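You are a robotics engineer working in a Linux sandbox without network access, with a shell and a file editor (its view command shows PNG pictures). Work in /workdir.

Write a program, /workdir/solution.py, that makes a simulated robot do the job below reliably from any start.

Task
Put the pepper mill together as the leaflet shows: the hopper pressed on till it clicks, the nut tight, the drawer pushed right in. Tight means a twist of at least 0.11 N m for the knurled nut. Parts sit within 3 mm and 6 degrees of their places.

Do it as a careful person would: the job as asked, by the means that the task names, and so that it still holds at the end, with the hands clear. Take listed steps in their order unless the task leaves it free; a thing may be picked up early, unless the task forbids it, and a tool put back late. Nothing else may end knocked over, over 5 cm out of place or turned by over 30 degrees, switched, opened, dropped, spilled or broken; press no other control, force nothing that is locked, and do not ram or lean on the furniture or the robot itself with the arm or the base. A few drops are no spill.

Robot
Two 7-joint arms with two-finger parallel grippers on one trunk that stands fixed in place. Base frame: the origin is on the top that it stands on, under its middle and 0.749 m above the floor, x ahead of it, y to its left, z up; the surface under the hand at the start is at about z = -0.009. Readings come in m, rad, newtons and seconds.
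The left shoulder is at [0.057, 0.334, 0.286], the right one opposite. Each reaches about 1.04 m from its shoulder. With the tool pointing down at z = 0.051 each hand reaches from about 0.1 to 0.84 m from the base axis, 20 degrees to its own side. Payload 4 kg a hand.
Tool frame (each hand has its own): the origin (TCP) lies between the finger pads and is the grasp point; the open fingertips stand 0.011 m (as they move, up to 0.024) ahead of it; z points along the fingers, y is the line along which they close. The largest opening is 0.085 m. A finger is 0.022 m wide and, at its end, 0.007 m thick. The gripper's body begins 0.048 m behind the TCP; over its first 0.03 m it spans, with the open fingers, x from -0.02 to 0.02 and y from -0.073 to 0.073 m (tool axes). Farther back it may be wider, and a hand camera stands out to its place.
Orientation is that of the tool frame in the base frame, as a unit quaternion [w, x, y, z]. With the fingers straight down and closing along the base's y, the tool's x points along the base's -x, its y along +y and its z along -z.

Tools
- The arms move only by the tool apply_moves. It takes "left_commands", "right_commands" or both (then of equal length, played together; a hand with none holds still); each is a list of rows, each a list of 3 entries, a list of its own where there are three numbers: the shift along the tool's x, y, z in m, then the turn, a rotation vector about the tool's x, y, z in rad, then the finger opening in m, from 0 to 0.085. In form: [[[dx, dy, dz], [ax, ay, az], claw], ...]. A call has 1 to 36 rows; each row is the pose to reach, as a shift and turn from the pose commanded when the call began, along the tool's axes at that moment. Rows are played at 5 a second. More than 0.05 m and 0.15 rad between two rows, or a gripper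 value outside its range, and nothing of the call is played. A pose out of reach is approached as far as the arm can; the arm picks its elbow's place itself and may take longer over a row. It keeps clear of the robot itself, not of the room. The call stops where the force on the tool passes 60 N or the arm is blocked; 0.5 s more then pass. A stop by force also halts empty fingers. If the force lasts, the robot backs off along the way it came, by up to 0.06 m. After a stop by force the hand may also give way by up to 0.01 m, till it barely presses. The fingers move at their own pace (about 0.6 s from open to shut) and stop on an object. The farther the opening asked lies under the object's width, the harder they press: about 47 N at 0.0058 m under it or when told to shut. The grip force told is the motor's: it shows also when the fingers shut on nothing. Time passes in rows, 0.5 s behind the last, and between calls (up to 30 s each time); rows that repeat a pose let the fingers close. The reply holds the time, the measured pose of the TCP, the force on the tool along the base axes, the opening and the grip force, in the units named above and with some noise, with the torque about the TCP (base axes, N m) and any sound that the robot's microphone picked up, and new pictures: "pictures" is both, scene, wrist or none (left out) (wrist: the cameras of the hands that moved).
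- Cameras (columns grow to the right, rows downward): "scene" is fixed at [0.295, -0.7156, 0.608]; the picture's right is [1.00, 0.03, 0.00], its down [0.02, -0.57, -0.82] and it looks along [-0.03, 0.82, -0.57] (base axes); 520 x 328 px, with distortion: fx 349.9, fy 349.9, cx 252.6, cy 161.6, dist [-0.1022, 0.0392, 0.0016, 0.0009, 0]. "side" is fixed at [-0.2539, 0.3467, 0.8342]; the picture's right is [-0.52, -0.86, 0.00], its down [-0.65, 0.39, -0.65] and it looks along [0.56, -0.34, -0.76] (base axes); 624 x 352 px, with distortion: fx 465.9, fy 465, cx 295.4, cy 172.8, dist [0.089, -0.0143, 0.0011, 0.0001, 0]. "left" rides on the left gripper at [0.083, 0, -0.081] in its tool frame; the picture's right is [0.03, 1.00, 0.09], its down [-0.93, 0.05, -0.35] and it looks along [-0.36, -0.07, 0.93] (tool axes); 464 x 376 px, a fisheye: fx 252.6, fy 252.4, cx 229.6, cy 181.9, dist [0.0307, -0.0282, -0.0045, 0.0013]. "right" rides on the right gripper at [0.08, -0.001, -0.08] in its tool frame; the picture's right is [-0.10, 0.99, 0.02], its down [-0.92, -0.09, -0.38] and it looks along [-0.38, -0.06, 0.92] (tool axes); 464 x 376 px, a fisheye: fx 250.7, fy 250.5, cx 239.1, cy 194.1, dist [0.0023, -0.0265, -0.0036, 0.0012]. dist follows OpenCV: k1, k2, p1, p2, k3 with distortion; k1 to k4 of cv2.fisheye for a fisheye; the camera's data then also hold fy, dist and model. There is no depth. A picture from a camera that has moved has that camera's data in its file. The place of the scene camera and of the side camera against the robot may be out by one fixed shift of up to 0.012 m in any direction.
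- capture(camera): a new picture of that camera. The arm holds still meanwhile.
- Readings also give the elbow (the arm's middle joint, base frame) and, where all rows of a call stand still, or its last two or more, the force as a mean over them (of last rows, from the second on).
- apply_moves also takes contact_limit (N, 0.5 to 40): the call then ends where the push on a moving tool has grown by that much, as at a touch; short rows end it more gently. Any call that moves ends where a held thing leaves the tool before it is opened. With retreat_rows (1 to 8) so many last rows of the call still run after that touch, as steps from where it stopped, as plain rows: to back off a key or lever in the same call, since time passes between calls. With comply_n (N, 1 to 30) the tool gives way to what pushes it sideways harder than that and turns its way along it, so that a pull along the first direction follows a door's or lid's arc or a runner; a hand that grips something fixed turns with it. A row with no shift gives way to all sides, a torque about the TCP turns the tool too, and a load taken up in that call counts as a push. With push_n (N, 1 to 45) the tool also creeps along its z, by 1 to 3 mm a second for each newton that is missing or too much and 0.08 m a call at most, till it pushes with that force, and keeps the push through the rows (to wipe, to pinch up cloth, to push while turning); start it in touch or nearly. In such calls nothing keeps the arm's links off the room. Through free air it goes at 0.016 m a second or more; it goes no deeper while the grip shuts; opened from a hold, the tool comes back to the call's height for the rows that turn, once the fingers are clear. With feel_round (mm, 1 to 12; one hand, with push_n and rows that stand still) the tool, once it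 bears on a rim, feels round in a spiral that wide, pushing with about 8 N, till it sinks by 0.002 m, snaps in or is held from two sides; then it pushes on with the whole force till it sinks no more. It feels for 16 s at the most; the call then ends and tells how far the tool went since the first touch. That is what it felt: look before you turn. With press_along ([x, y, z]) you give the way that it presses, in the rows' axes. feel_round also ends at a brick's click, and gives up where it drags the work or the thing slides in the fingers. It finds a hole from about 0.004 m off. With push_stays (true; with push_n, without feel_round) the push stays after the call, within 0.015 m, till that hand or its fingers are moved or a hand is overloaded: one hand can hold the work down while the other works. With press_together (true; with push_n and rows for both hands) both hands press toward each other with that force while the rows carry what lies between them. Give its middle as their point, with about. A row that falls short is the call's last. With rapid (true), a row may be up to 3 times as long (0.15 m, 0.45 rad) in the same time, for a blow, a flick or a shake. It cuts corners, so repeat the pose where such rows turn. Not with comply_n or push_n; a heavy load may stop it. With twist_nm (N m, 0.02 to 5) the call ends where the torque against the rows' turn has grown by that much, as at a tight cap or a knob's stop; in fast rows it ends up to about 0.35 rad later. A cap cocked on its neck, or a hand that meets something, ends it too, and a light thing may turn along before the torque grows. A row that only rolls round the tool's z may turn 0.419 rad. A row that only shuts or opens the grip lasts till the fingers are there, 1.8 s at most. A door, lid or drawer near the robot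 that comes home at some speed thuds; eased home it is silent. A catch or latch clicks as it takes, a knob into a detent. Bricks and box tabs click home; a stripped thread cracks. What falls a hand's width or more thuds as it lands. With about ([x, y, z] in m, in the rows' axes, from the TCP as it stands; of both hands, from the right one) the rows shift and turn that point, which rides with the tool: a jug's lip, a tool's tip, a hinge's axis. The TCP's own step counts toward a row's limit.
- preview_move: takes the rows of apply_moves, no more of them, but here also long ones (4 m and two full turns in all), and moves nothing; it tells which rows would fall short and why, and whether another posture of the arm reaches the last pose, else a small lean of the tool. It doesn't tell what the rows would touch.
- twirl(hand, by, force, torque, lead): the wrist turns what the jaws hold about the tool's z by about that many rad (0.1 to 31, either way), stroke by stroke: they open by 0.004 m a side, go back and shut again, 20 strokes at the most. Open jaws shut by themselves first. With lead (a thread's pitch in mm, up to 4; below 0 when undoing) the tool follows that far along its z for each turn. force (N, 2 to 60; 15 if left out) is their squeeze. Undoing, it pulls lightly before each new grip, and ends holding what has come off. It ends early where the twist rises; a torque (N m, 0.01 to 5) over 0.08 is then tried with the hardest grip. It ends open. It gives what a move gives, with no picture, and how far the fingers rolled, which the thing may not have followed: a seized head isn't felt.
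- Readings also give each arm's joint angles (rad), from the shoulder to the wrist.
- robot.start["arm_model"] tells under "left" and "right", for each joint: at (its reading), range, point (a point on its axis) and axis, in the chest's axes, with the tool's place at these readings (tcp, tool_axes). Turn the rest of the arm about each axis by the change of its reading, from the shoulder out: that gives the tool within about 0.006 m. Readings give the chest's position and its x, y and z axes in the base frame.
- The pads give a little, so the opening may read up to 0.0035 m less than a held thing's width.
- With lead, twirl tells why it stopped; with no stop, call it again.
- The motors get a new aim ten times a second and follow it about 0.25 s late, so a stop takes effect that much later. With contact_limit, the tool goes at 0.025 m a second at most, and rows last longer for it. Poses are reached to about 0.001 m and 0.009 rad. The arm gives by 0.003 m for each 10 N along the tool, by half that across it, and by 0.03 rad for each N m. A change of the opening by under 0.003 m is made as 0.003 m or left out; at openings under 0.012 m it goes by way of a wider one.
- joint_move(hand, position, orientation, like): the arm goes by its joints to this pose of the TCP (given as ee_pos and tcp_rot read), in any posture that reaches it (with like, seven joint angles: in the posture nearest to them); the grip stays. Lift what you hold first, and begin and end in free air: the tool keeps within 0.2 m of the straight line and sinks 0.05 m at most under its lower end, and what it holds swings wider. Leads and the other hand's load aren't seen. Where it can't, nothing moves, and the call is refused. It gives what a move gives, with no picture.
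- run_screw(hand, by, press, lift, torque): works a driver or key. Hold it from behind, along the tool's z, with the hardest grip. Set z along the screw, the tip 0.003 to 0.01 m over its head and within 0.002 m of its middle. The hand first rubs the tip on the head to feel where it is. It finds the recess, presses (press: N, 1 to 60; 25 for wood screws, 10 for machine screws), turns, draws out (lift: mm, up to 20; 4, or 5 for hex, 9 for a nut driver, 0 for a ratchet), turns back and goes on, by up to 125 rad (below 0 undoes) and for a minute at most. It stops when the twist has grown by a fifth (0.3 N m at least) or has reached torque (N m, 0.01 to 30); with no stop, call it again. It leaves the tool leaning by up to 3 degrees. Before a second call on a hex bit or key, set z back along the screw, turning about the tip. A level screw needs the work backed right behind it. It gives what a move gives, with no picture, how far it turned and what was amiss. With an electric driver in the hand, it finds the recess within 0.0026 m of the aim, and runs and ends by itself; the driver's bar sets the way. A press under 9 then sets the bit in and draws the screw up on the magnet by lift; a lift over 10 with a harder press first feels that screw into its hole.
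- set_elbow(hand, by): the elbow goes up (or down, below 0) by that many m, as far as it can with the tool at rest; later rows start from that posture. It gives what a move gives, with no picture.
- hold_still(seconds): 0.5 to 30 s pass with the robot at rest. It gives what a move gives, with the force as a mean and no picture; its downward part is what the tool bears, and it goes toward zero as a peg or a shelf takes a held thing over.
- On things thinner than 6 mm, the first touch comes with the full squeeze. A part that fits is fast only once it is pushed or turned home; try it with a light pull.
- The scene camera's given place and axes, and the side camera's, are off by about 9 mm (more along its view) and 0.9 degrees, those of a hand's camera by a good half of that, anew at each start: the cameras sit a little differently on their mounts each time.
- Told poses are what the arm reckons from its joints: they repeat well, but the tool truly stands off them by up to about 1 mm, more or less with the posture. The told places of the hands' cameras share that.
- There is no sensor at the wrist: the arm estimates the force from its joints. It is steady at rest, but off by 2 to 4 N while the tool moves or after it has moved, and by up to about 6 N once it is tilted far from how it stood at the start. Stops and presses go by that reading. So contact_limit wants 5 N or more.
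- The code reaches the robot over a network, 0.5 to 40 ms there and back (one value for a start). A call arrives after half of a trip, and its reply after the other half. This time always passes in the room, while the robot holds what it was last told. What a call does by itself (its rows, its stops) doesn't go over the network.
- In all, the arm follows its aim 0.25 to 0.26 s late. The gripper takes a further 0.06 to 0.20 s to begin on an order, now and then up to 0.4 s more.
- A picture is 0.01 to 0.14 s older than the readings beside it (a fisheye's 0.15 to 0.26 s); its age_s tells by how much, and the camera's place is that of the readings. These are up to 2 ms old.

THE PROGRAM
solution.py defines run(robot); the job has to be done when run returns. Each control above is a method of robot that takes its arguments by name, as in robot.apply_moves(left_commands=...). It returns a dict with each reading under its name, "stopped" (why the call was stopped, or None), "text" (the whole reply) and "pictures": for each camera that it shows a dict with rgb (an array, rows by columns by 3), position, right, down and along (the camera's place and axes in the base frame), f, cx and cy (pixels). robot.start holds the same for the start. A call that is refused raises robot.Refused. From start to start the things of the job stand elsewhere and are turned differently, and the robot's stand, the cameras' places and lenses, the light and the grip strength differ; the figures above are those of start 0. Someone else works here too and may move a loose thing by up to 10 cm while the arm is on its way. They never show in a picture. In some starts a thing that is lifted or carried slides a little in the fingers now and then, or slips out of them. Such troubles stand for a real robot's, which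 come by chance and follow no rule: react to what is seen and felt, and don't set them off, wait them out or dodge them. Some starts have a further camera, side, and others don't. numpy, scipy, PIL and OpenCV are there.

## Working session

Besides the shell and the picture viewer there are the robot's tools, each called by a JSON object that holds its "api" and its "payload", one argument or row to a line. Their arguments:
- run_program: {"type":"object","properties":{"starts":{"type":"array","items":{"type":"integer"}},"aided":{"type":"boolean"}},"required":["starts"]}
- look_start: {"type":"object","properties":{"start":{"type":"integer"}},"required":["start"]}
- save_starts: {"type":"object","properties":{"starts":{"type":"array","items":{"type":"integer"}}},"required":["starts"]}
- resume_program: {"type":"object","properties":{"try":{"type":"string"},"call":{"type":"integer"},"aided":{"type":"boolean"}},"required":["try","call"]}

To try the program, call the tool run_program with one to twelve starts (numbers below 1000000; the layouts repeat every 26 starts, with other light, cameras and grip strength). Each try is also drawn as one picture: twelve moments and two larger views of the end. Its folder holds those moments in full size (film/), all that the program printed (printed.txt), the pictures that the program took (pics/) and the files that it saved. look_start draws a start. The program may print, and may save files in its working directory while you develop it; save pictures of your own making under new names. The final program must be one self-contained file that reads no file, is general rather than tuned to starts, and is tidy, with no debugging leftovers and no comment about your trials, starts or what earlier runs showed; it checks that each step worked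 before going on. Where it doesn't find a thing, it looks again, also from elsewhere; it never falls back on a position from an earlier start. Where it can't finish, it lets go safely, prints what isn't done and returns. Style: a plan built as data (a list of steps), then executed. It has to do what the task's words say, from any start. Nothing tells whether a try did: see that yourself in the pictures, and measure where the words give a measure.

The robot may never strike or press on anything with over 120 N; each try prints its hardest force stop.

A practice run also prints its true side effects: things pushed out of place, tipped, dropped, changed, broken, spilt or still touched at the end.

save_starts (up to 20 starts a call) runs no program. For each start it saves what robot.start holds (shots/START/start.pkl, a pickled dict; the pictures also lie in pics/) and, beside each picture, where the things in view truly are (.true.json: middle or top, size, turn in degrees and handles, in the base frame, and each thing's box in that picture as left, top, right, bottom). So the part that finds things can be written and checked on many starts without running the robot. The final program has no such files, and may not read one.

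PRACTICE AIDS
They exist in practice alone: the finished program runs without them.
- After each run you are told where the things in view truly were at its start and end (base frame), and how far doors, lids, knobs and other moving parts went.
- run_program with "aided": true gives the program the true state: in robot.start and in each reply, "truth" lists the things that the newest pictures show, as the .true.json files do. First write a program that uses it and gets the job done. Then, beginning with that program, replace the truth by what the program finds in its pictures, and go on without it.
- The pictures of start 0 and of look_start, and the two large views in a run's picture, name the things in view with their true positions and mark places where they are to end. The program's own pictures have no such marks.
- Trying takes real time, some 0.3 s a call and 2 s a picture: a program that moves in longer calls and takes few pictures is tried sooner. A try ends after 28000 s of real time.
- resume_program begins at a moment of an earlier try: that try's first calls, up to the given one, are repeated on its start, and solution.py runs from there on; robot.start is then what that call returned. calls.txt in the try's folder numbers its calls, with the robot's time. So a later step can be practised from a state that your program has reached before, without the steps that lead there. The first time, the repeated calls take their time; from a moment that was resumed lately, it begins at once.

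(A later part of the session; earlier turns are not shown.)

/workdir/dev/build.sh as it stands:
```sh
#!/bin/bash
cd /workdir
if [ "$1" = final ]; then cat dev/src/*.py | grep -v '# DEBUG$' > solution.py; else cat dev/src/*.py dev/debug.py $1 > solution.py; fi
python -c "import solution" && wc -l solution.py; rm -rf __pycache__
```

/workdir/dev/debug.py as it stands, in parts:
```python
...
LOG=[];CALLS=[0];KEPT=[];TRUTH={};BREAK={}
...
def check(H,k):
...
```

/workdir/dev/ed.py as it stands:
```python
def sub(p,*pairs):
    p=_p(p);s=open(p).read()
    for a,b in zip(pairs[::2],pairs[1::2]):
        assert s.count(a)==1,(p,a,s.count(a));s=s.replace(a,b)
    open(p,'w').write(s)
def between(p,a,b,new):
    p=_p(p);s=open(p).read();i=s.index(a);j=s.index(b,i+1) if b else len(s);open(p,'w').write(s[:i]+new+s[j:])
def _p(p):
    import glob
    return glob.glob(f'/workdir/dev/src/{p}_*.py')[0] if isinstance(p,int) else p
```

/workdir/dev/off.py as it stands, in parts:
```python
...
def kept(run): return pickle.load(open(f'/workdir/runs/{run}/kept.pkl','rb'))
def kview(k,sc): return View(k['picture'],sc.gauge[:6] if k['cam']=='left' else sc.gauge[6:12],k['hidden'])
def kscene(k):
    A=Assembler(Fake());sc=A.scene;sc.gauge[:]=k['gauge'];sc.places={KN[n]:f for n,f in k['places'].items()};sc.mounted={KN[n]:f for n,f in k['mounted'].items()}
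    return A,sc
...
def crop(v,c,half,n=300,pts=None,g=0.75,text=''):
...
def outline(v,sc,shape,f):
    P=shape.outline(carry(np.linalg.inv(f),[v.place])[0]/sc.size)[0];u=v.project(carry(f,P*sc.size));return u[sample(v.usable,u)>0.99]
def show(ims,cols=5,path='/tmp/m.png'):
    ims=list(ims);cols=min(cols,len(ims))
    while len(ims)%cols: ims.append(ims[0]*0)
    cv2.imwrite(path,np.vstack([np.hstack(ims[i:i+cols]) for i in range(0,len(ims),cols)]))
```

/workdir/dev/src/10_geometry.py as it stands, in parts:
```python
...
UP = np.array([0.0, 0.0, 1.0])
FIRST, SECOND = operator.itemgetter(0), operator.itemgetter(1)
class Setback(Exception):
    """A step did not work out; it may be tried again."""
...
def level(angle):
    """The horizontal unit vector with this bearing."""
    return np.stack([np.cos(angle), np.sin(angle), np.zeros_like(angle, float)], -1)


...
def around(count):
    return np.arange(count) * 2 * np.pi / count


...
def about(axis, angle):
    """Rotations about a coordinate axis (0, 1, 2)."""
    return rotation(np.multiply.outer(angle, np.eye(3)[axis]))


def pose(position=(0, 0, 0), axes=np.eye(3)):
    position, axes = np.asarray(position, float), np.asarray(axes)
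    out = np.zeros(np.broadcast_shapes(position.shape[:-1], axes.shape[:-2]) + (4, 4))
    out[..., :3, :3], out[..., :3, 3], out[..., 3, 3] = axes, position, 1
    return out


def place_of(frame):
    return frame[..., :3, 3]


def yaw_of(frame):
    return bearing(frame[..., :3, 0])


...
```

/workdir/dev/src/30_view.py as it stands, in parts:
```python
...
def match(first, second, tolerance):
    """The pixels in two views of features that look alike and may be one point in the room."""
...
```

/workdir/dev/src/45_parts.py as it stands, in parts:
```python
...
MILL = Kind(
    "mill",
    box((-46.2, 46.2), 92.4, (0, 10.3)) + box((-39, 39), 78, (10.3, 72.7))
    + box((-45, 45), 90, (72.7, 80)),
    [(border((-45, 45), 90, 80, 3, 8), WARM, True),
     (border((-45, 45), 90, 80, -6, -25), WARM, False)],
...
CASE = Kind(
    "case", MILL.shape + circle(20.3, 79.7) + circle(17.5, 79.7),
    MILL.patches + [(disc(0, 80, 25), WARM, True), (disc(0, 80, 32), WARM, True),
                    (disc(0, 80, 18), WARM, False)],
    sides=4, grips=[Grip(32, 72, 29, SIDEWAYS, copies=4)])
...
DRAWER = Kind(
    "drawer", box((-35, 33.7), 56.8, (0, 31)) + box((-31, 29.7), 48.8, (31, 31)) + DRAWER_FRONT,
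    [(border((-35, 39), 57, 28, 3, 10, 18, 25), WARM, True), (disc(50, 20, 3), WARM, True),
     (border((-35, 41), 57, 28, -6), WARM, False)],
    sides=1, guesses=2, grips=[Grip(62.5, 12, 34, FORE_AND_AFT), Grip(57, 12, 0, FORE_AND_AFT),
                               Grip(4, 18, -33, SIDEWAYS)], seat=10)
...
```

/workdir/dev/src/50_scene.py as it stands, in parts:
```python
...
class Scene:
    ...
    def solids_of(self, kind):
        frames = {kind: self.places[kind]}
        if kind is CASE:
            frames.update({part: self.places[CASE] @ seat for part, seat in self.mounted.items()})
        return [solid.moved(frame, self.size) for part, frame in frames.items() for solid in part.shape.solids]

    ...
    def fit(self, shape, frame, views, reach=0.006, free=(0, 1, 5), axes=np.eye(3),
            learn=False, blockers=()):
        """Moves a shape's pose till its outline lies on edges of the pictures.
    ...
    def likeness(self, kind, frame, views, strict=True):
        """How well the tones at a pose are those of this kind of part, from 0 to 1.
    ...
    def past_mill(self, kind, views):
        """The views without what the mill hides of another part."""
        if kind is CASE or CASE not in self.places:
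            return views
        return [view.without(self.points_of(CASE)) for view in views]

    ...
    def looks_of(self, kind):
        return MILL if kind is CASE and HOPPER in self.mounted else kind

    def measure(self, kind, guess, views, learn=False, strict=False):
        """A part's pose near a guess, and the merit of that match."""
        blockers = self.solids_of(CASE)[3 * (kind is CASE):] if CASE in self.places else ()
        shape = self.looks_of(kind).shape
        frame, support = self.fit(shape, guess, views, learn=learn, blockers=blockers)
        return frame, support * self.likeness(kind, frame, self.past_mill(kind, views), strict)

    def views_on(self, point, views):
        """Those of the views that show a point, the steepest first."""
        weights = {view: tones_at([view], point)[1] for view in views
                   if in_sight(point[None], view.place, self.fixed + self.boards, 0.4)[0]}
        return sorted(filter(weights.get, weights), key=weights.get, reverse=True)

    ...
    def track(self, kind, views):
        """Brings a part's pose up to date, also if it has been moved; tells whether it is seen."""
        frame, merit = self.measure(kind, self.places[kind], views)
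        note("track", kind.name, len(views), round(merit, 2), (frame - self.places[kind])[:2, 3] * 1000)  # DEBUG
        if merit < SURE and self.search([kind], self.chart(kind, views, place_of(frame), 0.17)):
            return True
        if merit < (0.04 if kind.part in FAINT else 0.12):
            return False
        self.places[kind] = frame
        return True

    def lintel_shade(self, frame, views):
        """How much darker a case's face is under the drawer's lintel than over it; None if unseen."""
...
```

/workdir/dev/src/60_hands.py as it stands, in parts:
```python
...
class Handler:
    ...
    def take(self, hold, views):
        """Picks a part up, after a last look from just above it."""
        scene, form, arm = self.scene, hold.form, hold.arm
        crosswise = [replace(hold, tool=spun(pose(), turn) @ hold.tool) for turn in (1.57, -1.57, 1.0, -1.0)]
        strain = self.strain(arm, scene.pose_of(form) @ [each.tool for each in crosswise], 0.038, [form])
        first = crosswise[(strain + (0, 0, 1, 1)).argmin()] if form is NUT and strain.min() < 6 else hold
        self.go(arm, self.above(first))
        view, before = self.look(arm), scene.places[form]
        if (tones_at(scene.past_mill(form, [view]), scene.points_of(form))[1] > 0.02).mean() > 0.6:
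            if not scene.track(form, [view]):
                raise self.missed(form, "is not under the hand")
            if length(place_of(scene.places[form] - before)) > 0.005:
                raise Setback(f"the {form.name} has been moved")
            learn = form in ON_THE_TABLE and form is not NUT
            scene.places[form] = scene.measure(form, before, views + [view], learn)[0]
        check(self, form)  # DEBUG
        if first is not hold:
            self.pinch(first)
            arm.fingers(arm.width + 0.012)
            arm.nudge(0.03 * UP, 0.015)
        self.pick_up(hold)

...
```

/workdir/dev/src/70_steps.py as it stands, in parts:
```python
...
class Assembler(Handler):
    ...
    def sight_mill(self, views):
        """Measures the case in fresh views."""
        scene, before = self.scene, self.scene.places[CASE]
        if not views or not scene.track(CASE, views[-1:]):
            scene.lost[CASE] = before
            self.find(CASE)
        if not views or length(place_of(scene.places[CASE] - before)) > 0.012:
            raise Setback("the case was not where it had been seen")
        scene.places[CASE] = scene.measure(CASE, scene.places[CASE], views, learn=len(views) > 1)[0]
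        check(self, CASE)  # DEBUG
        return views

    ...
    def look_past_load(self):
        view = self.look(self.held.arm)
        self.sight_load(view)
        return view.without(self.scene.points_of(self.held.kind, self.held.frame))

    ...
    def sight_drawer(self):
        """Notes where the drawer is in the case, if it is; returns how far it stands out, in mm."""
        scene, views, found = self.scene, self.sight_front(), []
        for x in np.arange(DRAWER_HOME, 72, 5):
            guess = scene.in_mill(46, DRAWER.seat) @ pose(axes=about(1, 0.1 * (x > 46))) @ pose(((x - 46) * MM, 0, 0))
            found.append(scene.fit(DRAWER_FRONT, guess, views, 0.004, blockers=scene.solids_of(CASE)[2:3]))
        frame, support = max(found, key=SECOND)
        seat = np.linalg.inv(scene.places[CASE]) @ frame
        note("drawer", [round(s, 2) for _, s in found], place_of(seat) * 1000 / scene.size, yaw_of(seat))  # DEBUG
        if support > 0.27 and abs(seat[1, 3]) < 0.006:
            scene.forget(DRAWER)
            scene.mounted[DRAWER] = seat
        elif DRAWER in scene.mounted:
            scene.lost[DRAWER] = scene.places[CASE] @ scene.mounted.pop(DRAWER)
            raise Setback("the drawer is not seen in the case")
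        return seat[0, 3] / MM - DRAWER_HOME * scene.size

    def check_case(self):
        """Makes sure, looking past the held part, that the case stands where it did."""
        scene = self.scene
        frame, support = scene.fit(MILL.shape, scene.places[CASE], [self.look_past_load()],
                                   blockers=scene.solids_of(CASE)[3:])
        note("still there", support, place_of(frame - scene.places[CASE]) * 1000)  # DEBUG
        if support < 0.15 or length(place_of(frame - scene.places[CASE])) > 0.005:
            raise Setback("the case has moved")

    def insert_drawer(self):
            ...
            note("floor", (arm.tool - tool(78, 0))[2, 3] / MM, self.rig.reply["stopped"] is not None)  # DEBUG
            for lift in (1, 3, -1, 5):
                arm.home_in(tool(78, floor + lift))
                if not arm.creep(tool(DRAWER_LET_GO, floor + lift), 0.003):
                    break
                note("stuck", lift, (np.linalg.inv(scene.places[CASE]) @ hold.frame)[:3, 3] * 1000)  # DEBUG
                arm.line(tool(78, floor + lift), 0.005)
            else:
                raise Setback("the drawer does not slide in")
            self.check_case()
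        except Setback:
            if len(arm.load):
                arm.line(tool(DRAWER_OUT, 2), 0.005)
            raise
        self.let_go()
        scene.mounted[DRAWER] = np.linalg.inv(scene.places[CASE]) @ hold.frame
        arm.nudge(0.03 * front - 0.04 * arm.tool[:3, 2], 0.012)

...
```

```bash
cd /workdir && cat > /tmp/b.py <<'E'
exec(open('/workdir/dev/off.py').read())
ims=[]
for run,calls in (('033_start9',(687,705,708,860,863,899)),('033_start1',(744,768,771))):
    K=kept(run)
    for i,k in enumerate(K):
        if any(abs(k['call']-c)<=1 for c in calls):
            A,sc=kscene(k);v=kview(k,sc);t=k['truth']['pepper mill case'];F=pose(np.r_[t['centre'][:2],sc.table],about(2,np.radians(t['yaw']-90)))
            ims.append(crop(v,place_of(F)+0.05*UP,0.13,420,[(outline(v,sc,MILL.shape,F),(0,255,0))],text=f"{i} c{k['call']}"))
show(ims,3)
E
python /tmp/b.py
```

```text
(no output)
```

View /tmp/m.png

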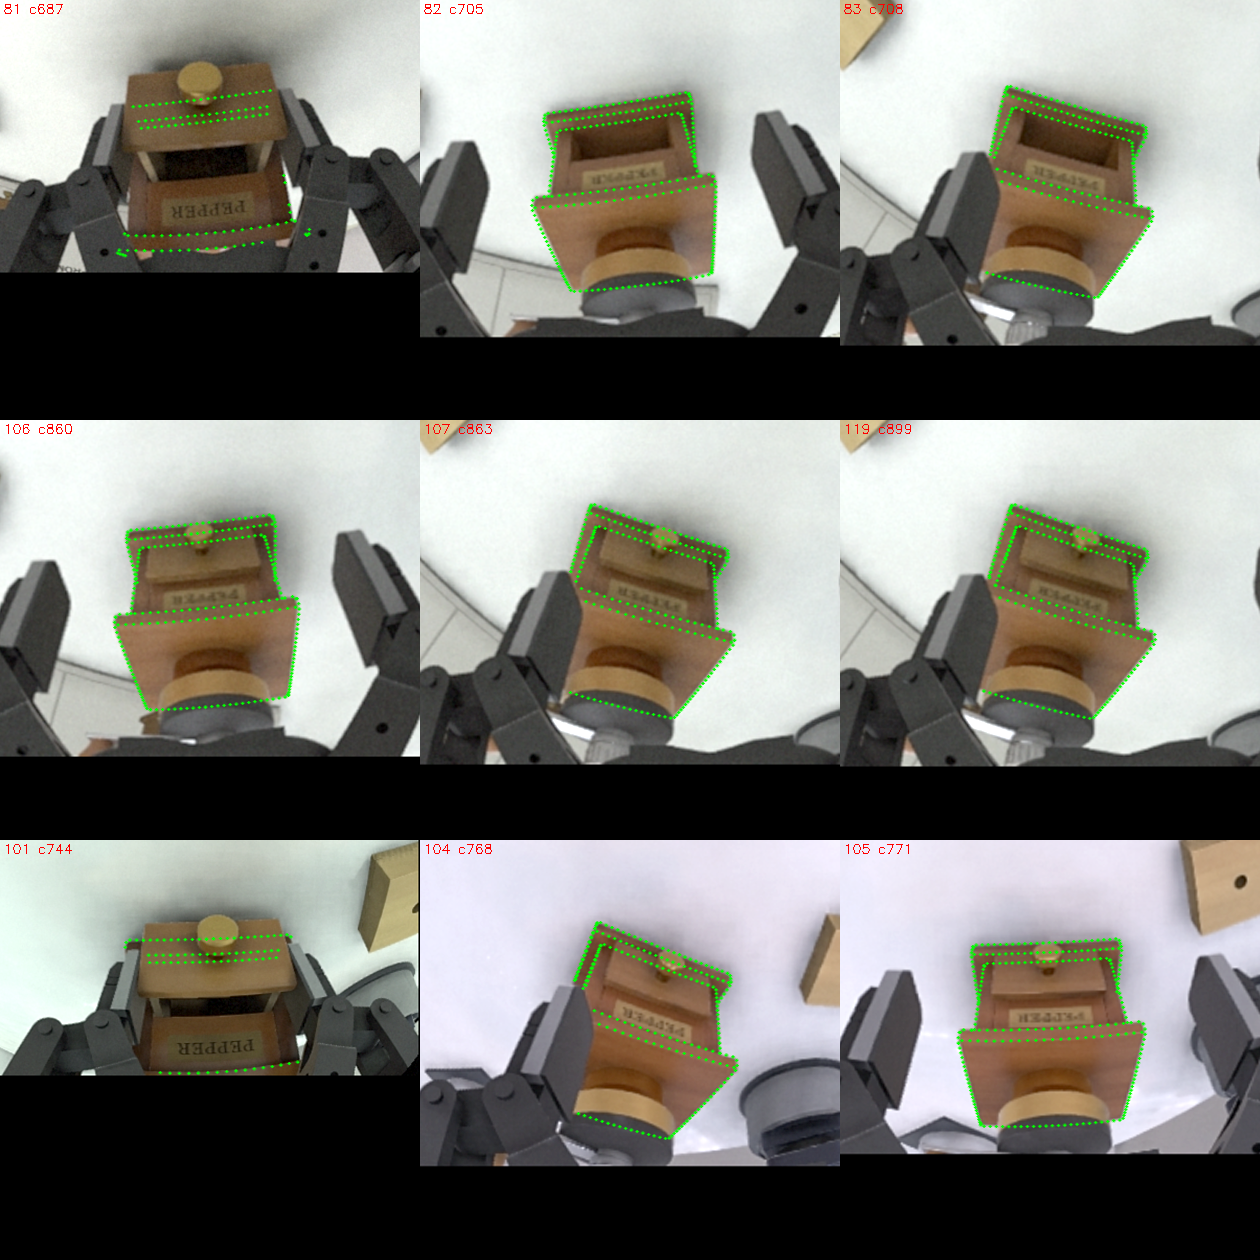

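```bash
cd /workdir && cat > /tmp/e.py <<'E'
exec(open('/workdir/dev/ed.py').read())
between(50,'    def measure(self','    def views_on','''    def measure(self, kind, guess, views, strict=False, **options):
        """A part's pose near a guess, and the merit of that match."""
        blockers = self.solids_of(CASE)[3 * (kind is CASE):] if CASE in self.places else ()
        frame, support = self.fit(self.looks_of(kind).shape, guess, views, blockers=blockers, **options)
        return frame, support * self.likeness(kind, frame, self.past_mill(kind, views), strict)

    def pinpoint(self, kind, guess, views, learn=False):
        """Like measure, but from several guesses, since an outline may settle on the wrong edges."""
        found = [self.measure(kind, guess, views)]
        for nearby in guess @ pose(np.vstack([np.zeros(3), 0.0045 * level(around(4))])):
            found.append(self.measure(kind, nearby, views, reach=0.002))
        return self.measure(kind, max(found, key=SECOND)[0], views, reach=0.002, learn=learn)

''')
sub(50,'frame, merit = self.measure(kind, self.places[kind], views)','frame, merit = self.pinpoint(kind, self.places[kind], views)')
sub(60,'scene.measure(form, before, views + [view], learn)','scene.pinpoint(form, before, views + [view], learn)')
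sub(70,'scene.measure(CASE, scene.places[CASE], views, learn','scene.pinpoint(CASE, scene.places[CASE], views, learn',
'''                raise Setback("the drawer does not slide in")
            self.check_case()
''','''                raise Setback("the drawer does not slide in")
''','''        if support > 0.27 and abs(seat[1, 3]) < 0.006:
''','''        shut = seat[0, 3] < 0.015 and (scene.lintel_shade(scene.places[CASE], views) or 0) < 0.2
        if shut or support > 0.27 and abs(seat[1, 3]) < 0.006:
''','place_of(seat) * 1000 / scene.size, yaw_of(seat))','place_of(seat) * 1000 / scene.size, scene.lintel_shade(scene.places[CASE], views))',
'''[self.look_past_load()],
''','''[self.look_past_load()], 0.003,
''')
E
python /tmp/e.py && dev/build.sh; cat > /tmp/b.py <<'E'
exec(open('/workdir/dev/off.py').read())
for run,c0 in (('033_start9',610),('033_start1',692),('032_start1',1847)):
    K=kept(run);I=[i for i,k in enumerate(K) if k['call']>c0 and k['call']<1980 and not k['held']]
    L=[int(l[1:l.index(']')]) for l in open(f'/workdir/runs/{run}/log.txt') if '] front' in l or '] drawer' in l]
    for i in I:
        if K[i]['call'] not in L: continue
        k=K[i];A,sc=kscene(k);sc.gauge[:]=K[I[0]]['gauge'];V=[kview(k,sc) for k in K[i-1:i+1]];TRUTH.update(k['truth']);LOG.clear();t=time.time()
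        sc.places[CASE],m=sc.pinpoint(CASE,sc.places[CASE],V);check(A,CASE);t=time.time()-t
        A.sight_front=lambda:V;sc.mounted.pop(DRAWER,0);A.sight_drawer()
        print(k['call'],round(m,2),LOG[0][14:],round(t,1),LOG[1][11:].replace('0.','.').replace(', ',' ')[:130])
E
python /tmp/b.py
```

```text
2256 solution.py
618 0.5  [1.19 0.58 0.24] -0.5 0.9 [.23 .13 .21 .15 .11 .11 .14 .14 .14 .07 .08 .06 .05 .06] [ 7.39 -1.07 1.  ] 1.0739328653856064
708 0.31  [ 1.97 -7.33  0.23] 0.2 0.9 [.17 .18 .11 .11 .09 .12 .15 .14 .11 .08 .06 .07 .06 .06] [ 7.15 -.85 1.  ] -.3058390514890964
789 0.54  [0.89 0.31 0.21] -0.2 0.9 [.24 .24 .2 .15 .09 .11 .14 .15 .12 .08 .07 .07 .06 .06] [ 7.77 -1.7  1.  ] 1.1283770124426888
843 0.48  [ 0.87 -0.13  0.21] -0.2 0.9 [.19 .2 .2 .17 .15 .23 .29 .33 .23 .12 .12 .11 .13 .12] [39.81  1.64 1.  ] 1.3276023103483645
863 0.38  [ 3.2  -6.47  0.2 ] 0.2 0.9 [.26 .26 .13 .12 .11 .12 .14 .15 .11 .07 .08 .06 .06 .06] [ 5.21  1.4  1.  ] -.049587018396772445
869 0.49  [-0.08 -0.14  0.2 ] 0.1 0.8 [.45 .3 .29 .13 .11 .09 .11 .14 .14 .1 .08 .08 .06 .06] [ 6.4  -.12 1.  ] -.5551594484126363
875 0.48  [1.04 0.24 0.2 ] 0.1 0.9 [.36 .22 .23 .12 .11 .11 .14 .11 .15 .09 .08 .06 .06 .07] [ 6.46 -.32 1.  ] -.5736273981062705
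881 0.51  [-0.    0.28  0.21] 0.2 0.9 [.46 .29 .29 .13 .12 .08 .12 .15 .16 .1 .08 .09 .06 .06] [ 6.4   .14 1.  ] -.5671885492063362
887 0.58  [0.48 0.35 0.22] 0.2 0.9 [.45 .27 .26 .14 .1 .1 .12 .12 .16 .1 .08 .08 .07 .06] [ 6.41  .06 1.  ] -.5623313318087112
893 0.51  [-0.09  0.15  0.23] 0.2 0.9 [.42 .28 .28 .13 .1 .1 .12 .12 .14 .1 .1 .08 .07 .06] [ 6.4  -.07 1.  ] -.5860911093090682
899 0.55  [ 0.05 -0.17  0.23] 0.1 0.9 [.43 .29 .27 .13 .14 .11 .14 .1 .15 .09 .09 .07 .06 .06] [ 6.39  .18 1.  ] -.5760739255040305
919 0.38  [ 3.56 -6.65  0.23] -0.0 0.9 [.25 .25 .17 .12 .13 .17 .19 .2 .12 .08 .07 .06 .06 .05] [ 5.26  2.45 1.  ] -.010251443111372084
702 0.5  [ 0.17  0.41 -0.38] 0.1 0.9 [.2 .17 .18 .12 .1 .17 .1 .16 .14 .07 .05 .03 .03 .02] [ 6.28 -1.46 1.  ] .6843399609932426
757 0.53  [ 0.68 -0.14 -0.39] 0.1 1.0 [.23 .23 .15 .13 .23 .46 .46 .21 .1 .09 .11 .09 .08 .05] [33.95 -.54 1.  ] .7656567107757919
771 0.35  [ 5.15 -4.76 -0.39] 0.2 0.9 [.3 .22 .14 .12 .11 .12 .14 .13 .09 .06 .04 .04 .04 .03] [ 4.34 -.56 1.  ] -.06596380479576702
1857 0.5  [-0.5  -0.1  -1.54] -0.3 0.9 [.2 .22 .17 .12 .09 .12 .11 .15 .14 .06 .04 .03 .03 .02] [ 7.86 -1.53 1.  ] .6934896221341592
1914 0.35  [-0.2  -0.03 -1.56] -0.6 0.9 [.16 .21 .18 .09 .11 .13 .17 .16 .14 .33 .36 .16 .14 .15] [53.48  .78  9.05] .7356832931586242
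1945 0.38  [-0.11  0.02 -1.58] -0.3 0.8 [.22 .24 .16 .1 .1 .14 .13 .13 .14 .45 .47 .16 .12 .1] [53.03 -.05  9.05] .5671669380869233
1975 0.39  [ 0.39  0.17 -1.59] -0.5 0.9 [.16 .2 .15 .11 .11 .15 .12 .15 .12 .42 .42 .16 .13 .13] [53.26  .06  9.05] .6259380145971889
```

```bash
cd /workdir && ls dev dev/src runs | head -120 && wc -l dev/src/* && cat dev/build.sh && cat /tmp/b.py
```

```text
dev:
base0.py
base1.py
build.sh
camu.py
collect.py
dat.py
debug.py
e1.py
e10.py
e11.py
e12.py
e13.py
e14.py
e2.py
e3.py
e4.py
e5.py
e6.py
e7.py
e8.py
e9.py
ed.py
handfit.py
kp.py
lay.py
lg.sh
mont.py
nuts.py
off.py
par.sh
resume.sh
showdata.py
src
t1.py
t10.py
t11.py
t2.py
t3.py
t4.py
t5.py
t6.py
t7.py
t8.py
t9.py
tab.py
x_lay.py

dev/src:
10_geometry.py
20_arm.py
30_view.py
40_shapes.py
45_parts.py
50_scene.py
60_hands.py
70_steps.py

runs:
002_start1
004_start0
005_start0
006_start9
007_start9
008_start9
009_start9
010_start9
011_start9
012_start9
013_start9
014_start9
015_start9
016_start9
017_start9
018_start0
018_start14
019_start0
019_start14
020_start1
020_start10
020_start11
020_start12
020_start2
020_start3
020_start4
020_start5
020_start6
020_start7
020_start8
020_start9
021_start13
021_start15
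021_start16
021_start17
021_start18
021_start19
021_start20
021_start21
021_start22
021_start23
021_start24
021_start25
022_start10
022_start9
023_start9
024_start0
024_start1
024_start2
024_start3
024_start4
024_start5
024_start6
024_start7
025_start0
026_start0
027_start11
027_start13
027_start16
027_start22
027_start24
   152 dev/src/10_geometry.py
   269 dev/src/20_arm.py
   198 dev/src/30_view.py
    82 dev/src/40_shapes.py
   159 dev/src/45_parts.py
   364 dev/src/50_scene.py
   451 dev/src/60_hands.py
   532 dev/src/70_steps.py
  2207 total
#!/bin/bash
cd /workdir
if [ "$1" = final ]; then cat dev/src/*.py | grep -v '# DEBUG$' > solution.py; else cat dev/src/*.py dev/debug.py $1 > solution.py; fi
python -c "import solution" && wc -l solution.py; rm -rf __pycache__
exec(open('/workdir/dev/off.py').read())
for run,c0 in (('033_start9',610),('033_start1',692),('032_start1',1847)):
    K=kept(run);I=[i for i,k in enumerate(K) if k['call']>c0 and k['call']<1980 and not k['held']]
    L=[int(l[1:l.index(']')]) for l in open(f'/workdir/runs/{run}/log.txt') if '] front' in l or '] drawer' in l]
    for i in I:
        if K[i]['call'] not in L: continue
        k=K[i];A,sc=kscene(k);sc.gauge[:]=K[I[0]]['gauge'];V=[kview(k,sc) for k in K[i-1:i+1]];TRUTH.update(k['truth']);LOG.clear();t=time.time()
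        sc.places[CASE],m=sc.pinpoint(CASE,sc.places[CASE],V);check(A,CASE);t=time.time()-t
        A.sight_front=lambda:V;sc.mounted.pop(DRAWER,0);A.sight_drawer()
        print(k['call'],round(m,2),LOG[0][14:],round(t,1),LOG[1][11:].replace('0.','.').replace(', ',' ')[:130])
```

```bash
cd /workdir && cat dev/src/50_scene.py
```

```text
# ---------------------------------------------------------------------------- the scene

GAUGE_SPREAD = np.r_[MOUNT_SPREAD, MOUNT_SPREAD, 0.01, 0.04]
SURE = 0.19  # the least merit of a part that is found anew
FAINT = (NUT, CRANK, SPINDLE)  # the edges of bright steel hardly show from close by


class Scene:
    """What is known of the table: its height, the parts' size and poses, and what is in the way."""

    def __init__(self, fixed):
        self.gauge = np.r_[np.zeros(13), 1.0]  # the two cameras' mounts, the table's height, the size
        self.known = np.diag(GAUGE_SPREAD ** -2.0)
        self.fixed, self.boards, self.clutter, self.overview = list(fixed), [], None, []
        self.places = {}  # the poses of the things on the table
        self.mounted = {}  # the poses of the parts in the mill, in the case's frame
        self.lost = {}  # the last known poses of the parts that have to be looked for
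        self.hints = {}  # for each part, the best match that was too poor to trust

    @property
    def table(self):
        return self.gauge[12]

    @property
    def size(self):
        return self.gauge[13]

    def solids_of(self, kind):
        frames = {kind: self.places[kind]}
        if kind is CASE:
            frames.update({part: self.places[CASE] @ seat for part, seat in self.mounted.items()})
        return [solid.moved(frame, self.size) for part, frame in frames.items() for solid in part.shape.solids]

    def solids(self, *but):
        kinds = [kind for kind in self.places if kind.part not in [each.part for each in but]]
        return self.fixed + self.boards + [solid for kind in kinds for solid in self.solids_of(kind)]

    def within(self, form):
        return pose(place_of(form.within) * self.size, form.within[:3, :3])

    def pose_of(self, form):
        """The pose of the part that lies on the table in this form."""
        return self.places[form] @ self.within(form)

    def points_of(self, kind, frame=None):
        return carry(self.places[kind] if frame is None else frame, kind.shape.points * self.size)

    def in_mill(self, x=0.0, z=0.0, turn=0.0):
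        """A pose given in the case's frame, in mm at the usual size."""
        return spun(self.places[CASE] @ pose(np.array([x, 0, z]) * MM * self.size), turn)

    def study(self, views):
        """Works out the cameras' mounts and all that stands on the table from views over it."""
        self.known, self.places, self.overview = np.diag(GAUGE_SPREAD ** -2.0), {}, views
        self.known[:12, :12], points = calibrate(views, self.gauge[:12])
        self.boards, chart = find_boards(points), None
        for kind in ON_THE_TABLE:
            chart = chart or self.chart(kind, views, (0.45, 0, 0), 0.72)
            if self.search([kind], chart) and kind in (LID, CASE):
                self.places[kind] = self.fit(kind.shape, self.places[kind], views, 0.01, learn=True)[0]
                chart = None
        self.clutter = Clutter(views, self.table, self.solids())

    def set_table(self, height):
        """Takes in the table's height as it was felt, which also fixes the cameras' depth."""
        weight = np.eye(14)[12] / 0.0004 ** 2
        self.known += np.diag(weight)
        self.gauge += np.linalg.solve(self.known, weight * (height - self.table))
        for frame in self.places.values():
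            frame[2, 3] = self.table

    def fit(self, shape, frame, views, reach=0.006, free=(0, 1, 5), axes=np.eye(3),
            learn=False, blockers=()):
        """Moves a shape's pose till its outline lies on edges of the pictures.

        Returns the pose and the share of the outline that does. `free` picks from the three shifts
        and three turns along `axes`; with `learn`, the gauge is adjusted too.
        """
        change, before, support = np.zeros(6), self.gauge.copy(), 0.0
        spread = np.where(np.isin(range(6), free), [0.01] * 3 + [0.2] * 3, 1e-6)
        prior = linalg.block_diag(np.diag(spread ** -2.0), *[self.known] * learn)

        def moved():
            return pose(place_of(frame) + axes @ change[:3] + UP * (self.table - before[12]),
                        rotation(axes @ change[3:]) @ frame[:3, :3])

        def misses():
            now = moved()
            return np.concatenate([((view.project(carry(now, points * self.size)) - edge) * across).sum(1)
                                   for view, points, edge, across in found])

        for share in (1, 1, 0.7, 0.5, 0.35, 0.25, 0.15, 0, 0):
            found, clarity, widths = [], [], []
            for view in views:
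                now = moved()
                points, directions, sharp = shape.outline(carry(np.linalg.inv(now), [view.place])[0] / self.size)
                spots = carry(now, points * self.size)
                pixels = view.project(spots)
                keep = (sample(view.usable, pixels) > 0.99) & in_sight(spots, view.place, blockers, 0.3)
                if keep.sum() < 8:
                    continue
                along = unit(view.project(spots + 1e-4 * directions @ now[:3, :3].T) - pixels)
                across = np.where(sharp[:, None], along[:, ::-1] * (1, -1), along)[keep]
                width = max(1.0, share * reach * view.focal[0] / length(view.place - spots.mean(0)))
                offset, clear = view.edges_near(pixels[keep], across, width)
                found.append((view, points[keep], pixels[keep] + offset[:, None] * across, across))
                clarity.append(clear)
                widths.append(np.full(len(clear), width))
            if not found:
                self.gauge[:] = before
                return frame, 0.0
            miss, jacobian = slopes(misses, [change] + [self.gauge] * learn)
            weights = np.concatenate(clarity) / (1 + (miss / np.concatenate(widths)) ** 2) ** 2
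            weighted, support = jacobian.T * weights, weights.mean()
            known = prior + weighted @ jacobian
            step = np.linalg.solve(known, prior @ np.r_[change, self.gauge - before][:len(prior)] + weighted @ miss)
            change -= step[:6]
            self.gauge[:len(step) - 6] -= step[6:]
        if learn:
            self.known = np.linalg.inv(np.linalg.inv(known)[6:, 6:])
        return moved(), support

    def vacant(self, kind, points):
        """Which points lie clear of all known things but this one."""
        return clearance(self.solids(kind), points[..., None, :], 0.007) > 0

    def likeness(self, kind, frame, views, strict=True):
        """How well the tones at a pose are those of this kind of part, from 0 to 1.

        Unless `strict`, the tones that should not show there are not asked for.
        """
        score = 1.0
        for points, tone, shows in self.looks_of(kind).patches:
            points = carry(frame, points * self.size)
            tones, seen = tones_at(views, points)
            share = tones[:, tone] * seen / (seen.sum() + 1e-9)
            score *= share.sum() if shows else 1 - strict * share[self.vacant(kind, points)].sum()
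        return score

    def candidates(self, kind, chart, count):
        """The upright poses at which a chart's tones are most like those of this kind of part."""
        vacant = self.vacant(kind, chart.cells + 0.004 * UP)
        best, best_yaw = np.zeros(vacant.shape), np.zeros(vacant.shape)
        for yaw in np.arange(0, 2 * np.pi / kind.sides, 0.16) if kind.sides else [0.0]:
            score = 1.0
            for points, tone, shows in self.looks_of(kind).patches:
                share = chart.mean_over(points @ about(2, yaw).T * self.size, tone, vacant)
                score = score * (share if shows else 1 - share)
            best_yaw[score > best] = yaw
            best = np.maximum(best, score)
        peaks = (best == ndimage.maximum_filter(best, 11)) & (best > 0.05)
        peaks &= vacant & (chart.layer(0)[1] > 0.1)
        if CASE in self.places:
            peaks &= length(chart.cells - place_of(self.places[CASE])) < 0.85
        return pose(chart.cells[peaks], about(2, best_yaw[peaks]))[np.argsort(-best[peaks])[:count]]

    def past_mill(self, kind, views):
        """The views without what the mill hides of another part."""
        if kind is CASE or CASE not in self.places:
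            return views
        return [view.without(self.points_of(CASE)) for view in views]

    def chart(self, kind, views, middle, half):
        return Chart(self.past_mill(kind, views), (middle[0], middle[1], self.table), half)

    def looks_of(self, kind):
        return MILL if kind is CASE and HOPPER in self.mounted else kind

    def measure(self, kind, guess, views, strict=False, **options):
        """A part's pose near a guess, and the merit of that match."""
        blockers = self.solids_of(CASE)[3 * (kind is CASE):] if CASE in self.places else ()
        frame, support = self.fit(self.looks_of(kind).shape, guess, views, blockers=blockers, **options)
        return frame, support * self.likeness(kind, frame, self.past_mill(kind, views), strict)

    def pinpoint(self, kind, guess, views, learn=False):
        """Like measure, but from several guesses, since an outline may settle on the wrong edges."""
        found = [self.measure(kind, guess, views)]
        for nearby in guess @ pose(np.vstack([np.zeros(3), 0.0045 * level(around(4))])):
            found.append(self.measure(kind, nearby, views, reach=0.002))
        return self.measure(kind, max(found, key=SECOND)[0], views, reach=0.002, learn=learn)

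    def views_on(self, point, views):
        """Those of the views that show a point, the steepest first."""
        weights = {view: tones_at([view], point)[1] for view in views
                   if in_sight(point[None], view.place, self.fixed + self.boards, 0.4)[0]}
        return sorted(filter(weights.get, weights), key=weights.get, reverse=True)

    def matches(self, forms, chart, count=5):
        """The likeliest poses on a chart of a part in any of these forms: (merit, form, pose), best first."""
        found, mill = [], self.solids_of(CASE) if CASE in self.places else []
        for form in forms:
            middle = form.patches[0][0].mean(0)
            for guess in self.candidates(form, chart, count):
                views = self.views_on(place_of(guess) + 0.01 * UP, chart.views)[:4]
                if views:
                    turns = spun(guess @ pose(middle), around(form.guesses)) @ pose(-middle)
                    frame, merit = max((self.measure(form, each, views, strict=True) for each in turns), key=SECOND)
                    merit *= (1 if form in ON_THE_TABLE else 0.92) * len(views[:2]) / len(chart.views[:2])
                    if form is CASE or clearance(mill, self.points_of(form, frame), 0) > -0.006:
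                        found.append((merit, form, frame))
        note("search", forms[0].name, [sorted((round(m, 2) for m, f, _ in found if f is g), reverse=True)[:3 if len(forms) == 1 else 2] for g in forms])  # DEBUG
        return sorted(found, key=FIRST, reverse=True)

    def search(self, forms, chart, least=SURE, count=5):
        """Notes the best match on a chart, if it is good enough; tells whether it is."""
        merit, form, frame = (self.matches(forms, chart, count) or [(0, None, None)])[0]
        if merit < least:
            if form:
                self.hints[form.part] = frame
            return False
        if form.sides == 4 and form in self.places:
            turn = yaw_of(self.places[form]) - yaw_of(frame)
            frame = spun(frame, turn - wrap(4 * turn) / 4)
        self.forget(form.part)
        self.places[form] = frame
        return True

    def form_of(self, kind):
        return next((form for form in kind.forms if form in self.places), None)

    def settle_nut(self, views):
        """Tells from close views how the nut lies: on its side, it shows its knurl on top."""
        foot = place_of(self.places.pop(self.form_of(NUT)))
        turn = stripes(views, foot + 0.0185 * UP)
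        guesses = ([(NUT, 0), (NUT_UPSIDE_DOWN, 0)] if turn is None
                   else [(NUT_ON_ITS_SIDE, turn), (NUT_ON_ITS_SIDE, turn + np.pi)])
        found = [(*self.measure(form, spun(pose(foot), yaw), views), form) for form, yaw in guesses]
        note("  settle", [(KEY[k], round(np.degrees(yaw_of(f))), round(s, 2)) for f, s, k in found])  # DEBUG
        frame, _, form = max(found, key=SECOND)
        self.places[form] = frame
        return form

    def forget(self, kind):
        self.lost.pop(kind, None)
        for form in [kind, *kind.forms]:
            self.places.pop(form, None)

    def track(self, kind, views):
        """Brings a part's pose up to date, also if it has been moved; tells whether it is seen."""
        frame, merit = self.pinpoint(kind, self.places[kind], views)
        note("track", kind.name, len(views), round(merit, 2), (frame - self.places[kind])[:2, 3] * 1000)  # DEBUG
        if merit < SURE and self.search([kind], self.chart(kind, views, place_of(frame), 0.17)):
            return True
        if merit < (0.04 if kind.part in FAINT else 0.12):
            return False
        self.places[kind] = frame
        return True

    def lintel_shade(self, frame, views):
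        """How much darker a case's face is under the drawer's lintel than over it; None if unseen."""
        spots = [(39, y, z) for z in (45.5, 47.5, 36, 38.5) for y in range(-21, 22, 3)]
        spots, shades = carry(frame, np.array(spots) * MM * self.size), []
        for view in views:
            pixels, toward = view.project(spots), view.place - spots.mean(0)
            if (unit(toward) @ frame[:3, 0] > 0.33 and sample(view.usable, pixels).min() > 0.99
                    and in_sight(spots, view.place, self.solids(CASE), 0.3).all()):
                over, under = sample(view.rgb.mean(-1), pixels).reshape(2, -1).mean(1) + 2
                shades.append(np.log(over / under))
        return np.median(shades) if shades else None


class Chart:
    """The tones of some views, laid out over a square of the table at any height."""
    STEP = 0.002

    def __init__(self, views, middle, half):
        ticks = np.arange(-half, half, self.STEP)
        self.cells = np.stack(np.meshgrid(ticks, ticks, [0], indexing="ij"), -1)[:, :, 0] + middle
        self.views, self.layers = views, {}

    def layer(self, height):
        height = round(height, 3)
        if height not in self.layers:
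            self.layers[height] = tones_at(self.views, self.cells + height * UP)
        return self.layers[height]

    def mean_over(self, points, tone, mask):
        """For each cell, the mean of a tone over these level points round it."""
        steps = np.round(points[:, :2] / self.STEP).astype(int)
        reach = np.abs(steps).max()
        kernel = np.zeros((2 * reach + 1,) * 2, np.float32)
        np.add.at(kernel, tuple((steps + reach).T), 1 / len(points))
        return cv2.filter2D(np.float32(self.layer(points[0, 2])[0][..., tone] * mask), -1, kernel)


def stripes(views, middle):
    """The bearing of the knurl's lines on a level patch about a point; None if it shows none."""
    grid, turns = np.mgrid[-9:9.1:0.5, -9:9.1:0.5, 0:1].T[0], around(36)[:18]
    window, ripple = np.exp(-0.5 * (length(grid) / 4) ** 2), np.zeros(len(turns))
    phases = np.multiply.outer(grid @ level(turns + np.pi / 2).T, 2 * np.pi / np.array([2.6, 3, 3.5, 4.1]))
    for view in views:
        light = np.log(sample(np.float32(view.rgb.mean(-1)), view.project(middle + grid * MM)) + 6)
        fine = (light - blur(light, 2)).clip(-0.1, 0.1) * window / window.sum()
        ripple += np.abs(np.tensordot(fine, np.exp(1j * phases))).max(1) / len(views)
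    note("  stripes", round(ripple.max() - np.median(ripple), 4))  # DEBUG
    return turns[ripple.argmax()] if ripple.max() - np.median(ripple) > 0.007 else None


def find_boards(points):
    """Solids for the leaflets, which show as steeply sloping planes among the matched points."""
    boards, chance = [], np.random.default_rng(0)
    points = points[points[:, 2] > 0.015]
    while len(points) > 30 and len(boards) < 3:
        seeds = points[chance.integers(len(points), size=(3, 4000))]
        normals = unit(np.cross(seeds[1] - seeds[0], seeds[2] - seeds[0]))
        steep = np.abs(np.abs(normals[:, 2]) - 0.5) < 0.2
        normals, seeds = normals[steep], seeds[0, steep]
        offsets = points - seeds[:, None]
        near = (np.abs(np.einsum("ijk,ik->ij", offsets, normals)) < 0.005) & (length(offsets) < 0.42)
        if not len(near):
            break
        on = points[near[(near @ (1 + 3 * (points[:, 2] > 0.12))).argmax()]]
        normal = np.linalg.svd(on - on.mean(0), full_matrices=False)[2][2]
        normal = normal * np.sign(normal[2])
        sideways = unit(np.cross(UP, normal))
        on = on[np.argsort(on @ sideways)]
        on = max(np.split(on, np.nonzero(np.diff(on @ sideways) > 0.1)[0] + 1), key=len)
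        if (on[:, 2] > 0.1).sum() < 15:
            break
        left, right = np.percentile(on @ sideways, (0.5, 99.5))
        upward = np.cross(normal, sideways)
        middle = on.mean(0) + upward * (0.145 - on[:, 2].mean()) / upward[2]
        middle += sideways * ((left + right) / 2 - middle @ sideways) - 0.05 * normal
        half = (right - left) / 2 + np.clip(0.42 - (right - left), 0.03, 0.12)
        boards.append(Solid(pose(middle, np.column_stack([sideways, upward, normal])),
                            (half, 0.16 / upward[2], 0.054)))
        points = points[boards[-1].distance(points) > 0.02]
    return boards


class Clutter:
    """The rough room taken by things that are not known solids, and by whatever may stand well
    outside the stretch of table that the known things span."""
    STEP, CORNER = 0.01, np.array([-0.5, -1.0, 0.0])
    frame, half = pose(), (2, 2, 2)

    def __init__(self, views, table, solids):
        feet = np.array([place_of(solid.frame)[:2] for solid in solids if solid.frame[2, 3] < 0.2])
        self.sides = spatial.ConvexHull(feet, qhull_options="QJ").equations
        cells = np.moveaxis(np.indices((180, 200, 1)), 0, -1)[:, :, 0] * self.STEP + self.CORNER
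        heights = 0.4 * (self.outside(cells) > 0.2)
        standing = (heights == 0) & (tones_at(views, cells)[1] > 0.01)
        for height in (0.0, 0.05):
            standing &= clearance(solids, (cells + height * UP)[:, :, None], 0.018 + 0.4 * height) > 0
        for height in np.arange(0.005, 0.14, 0.02):
            standing &= tones_at(views, cells + (table + height) * UP)[0][..., BARE] < 0.3
            heights[standing] = height + 0.015
        filled = np.arange(60) * self.STEP < heights[..., None]
        self.gaps = (ndimage.distance_transform_edt(~filled) - 0.5) * self.STEP
        self.gaps -= 0.2 * self.STEP * ndimage.distance_transform_edt(filled)

    def outside(self, points):
        return (points[..., :2] @ self.sides[:, :2].T + self.sides[:, 2]).max(-1)

    def spots(self, table, step, beyond):
        """Places on a grid over the known stretch of table, reaching this far beyond it."""
        spots = np.mgrid[-0.2:1.1:step, -0.9:0.9:step, table:table + 0.5].reshape(3, -1).T
        return spots[self.outside(spots) < beyond]

    def distance(self, points):
        indices = np.moveaxis((points - self.CORNER) / self.STEP, -1, 0)
        return ndimage.map_coordinates(self.gaps, indices, order=1, mode="nearest")
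```

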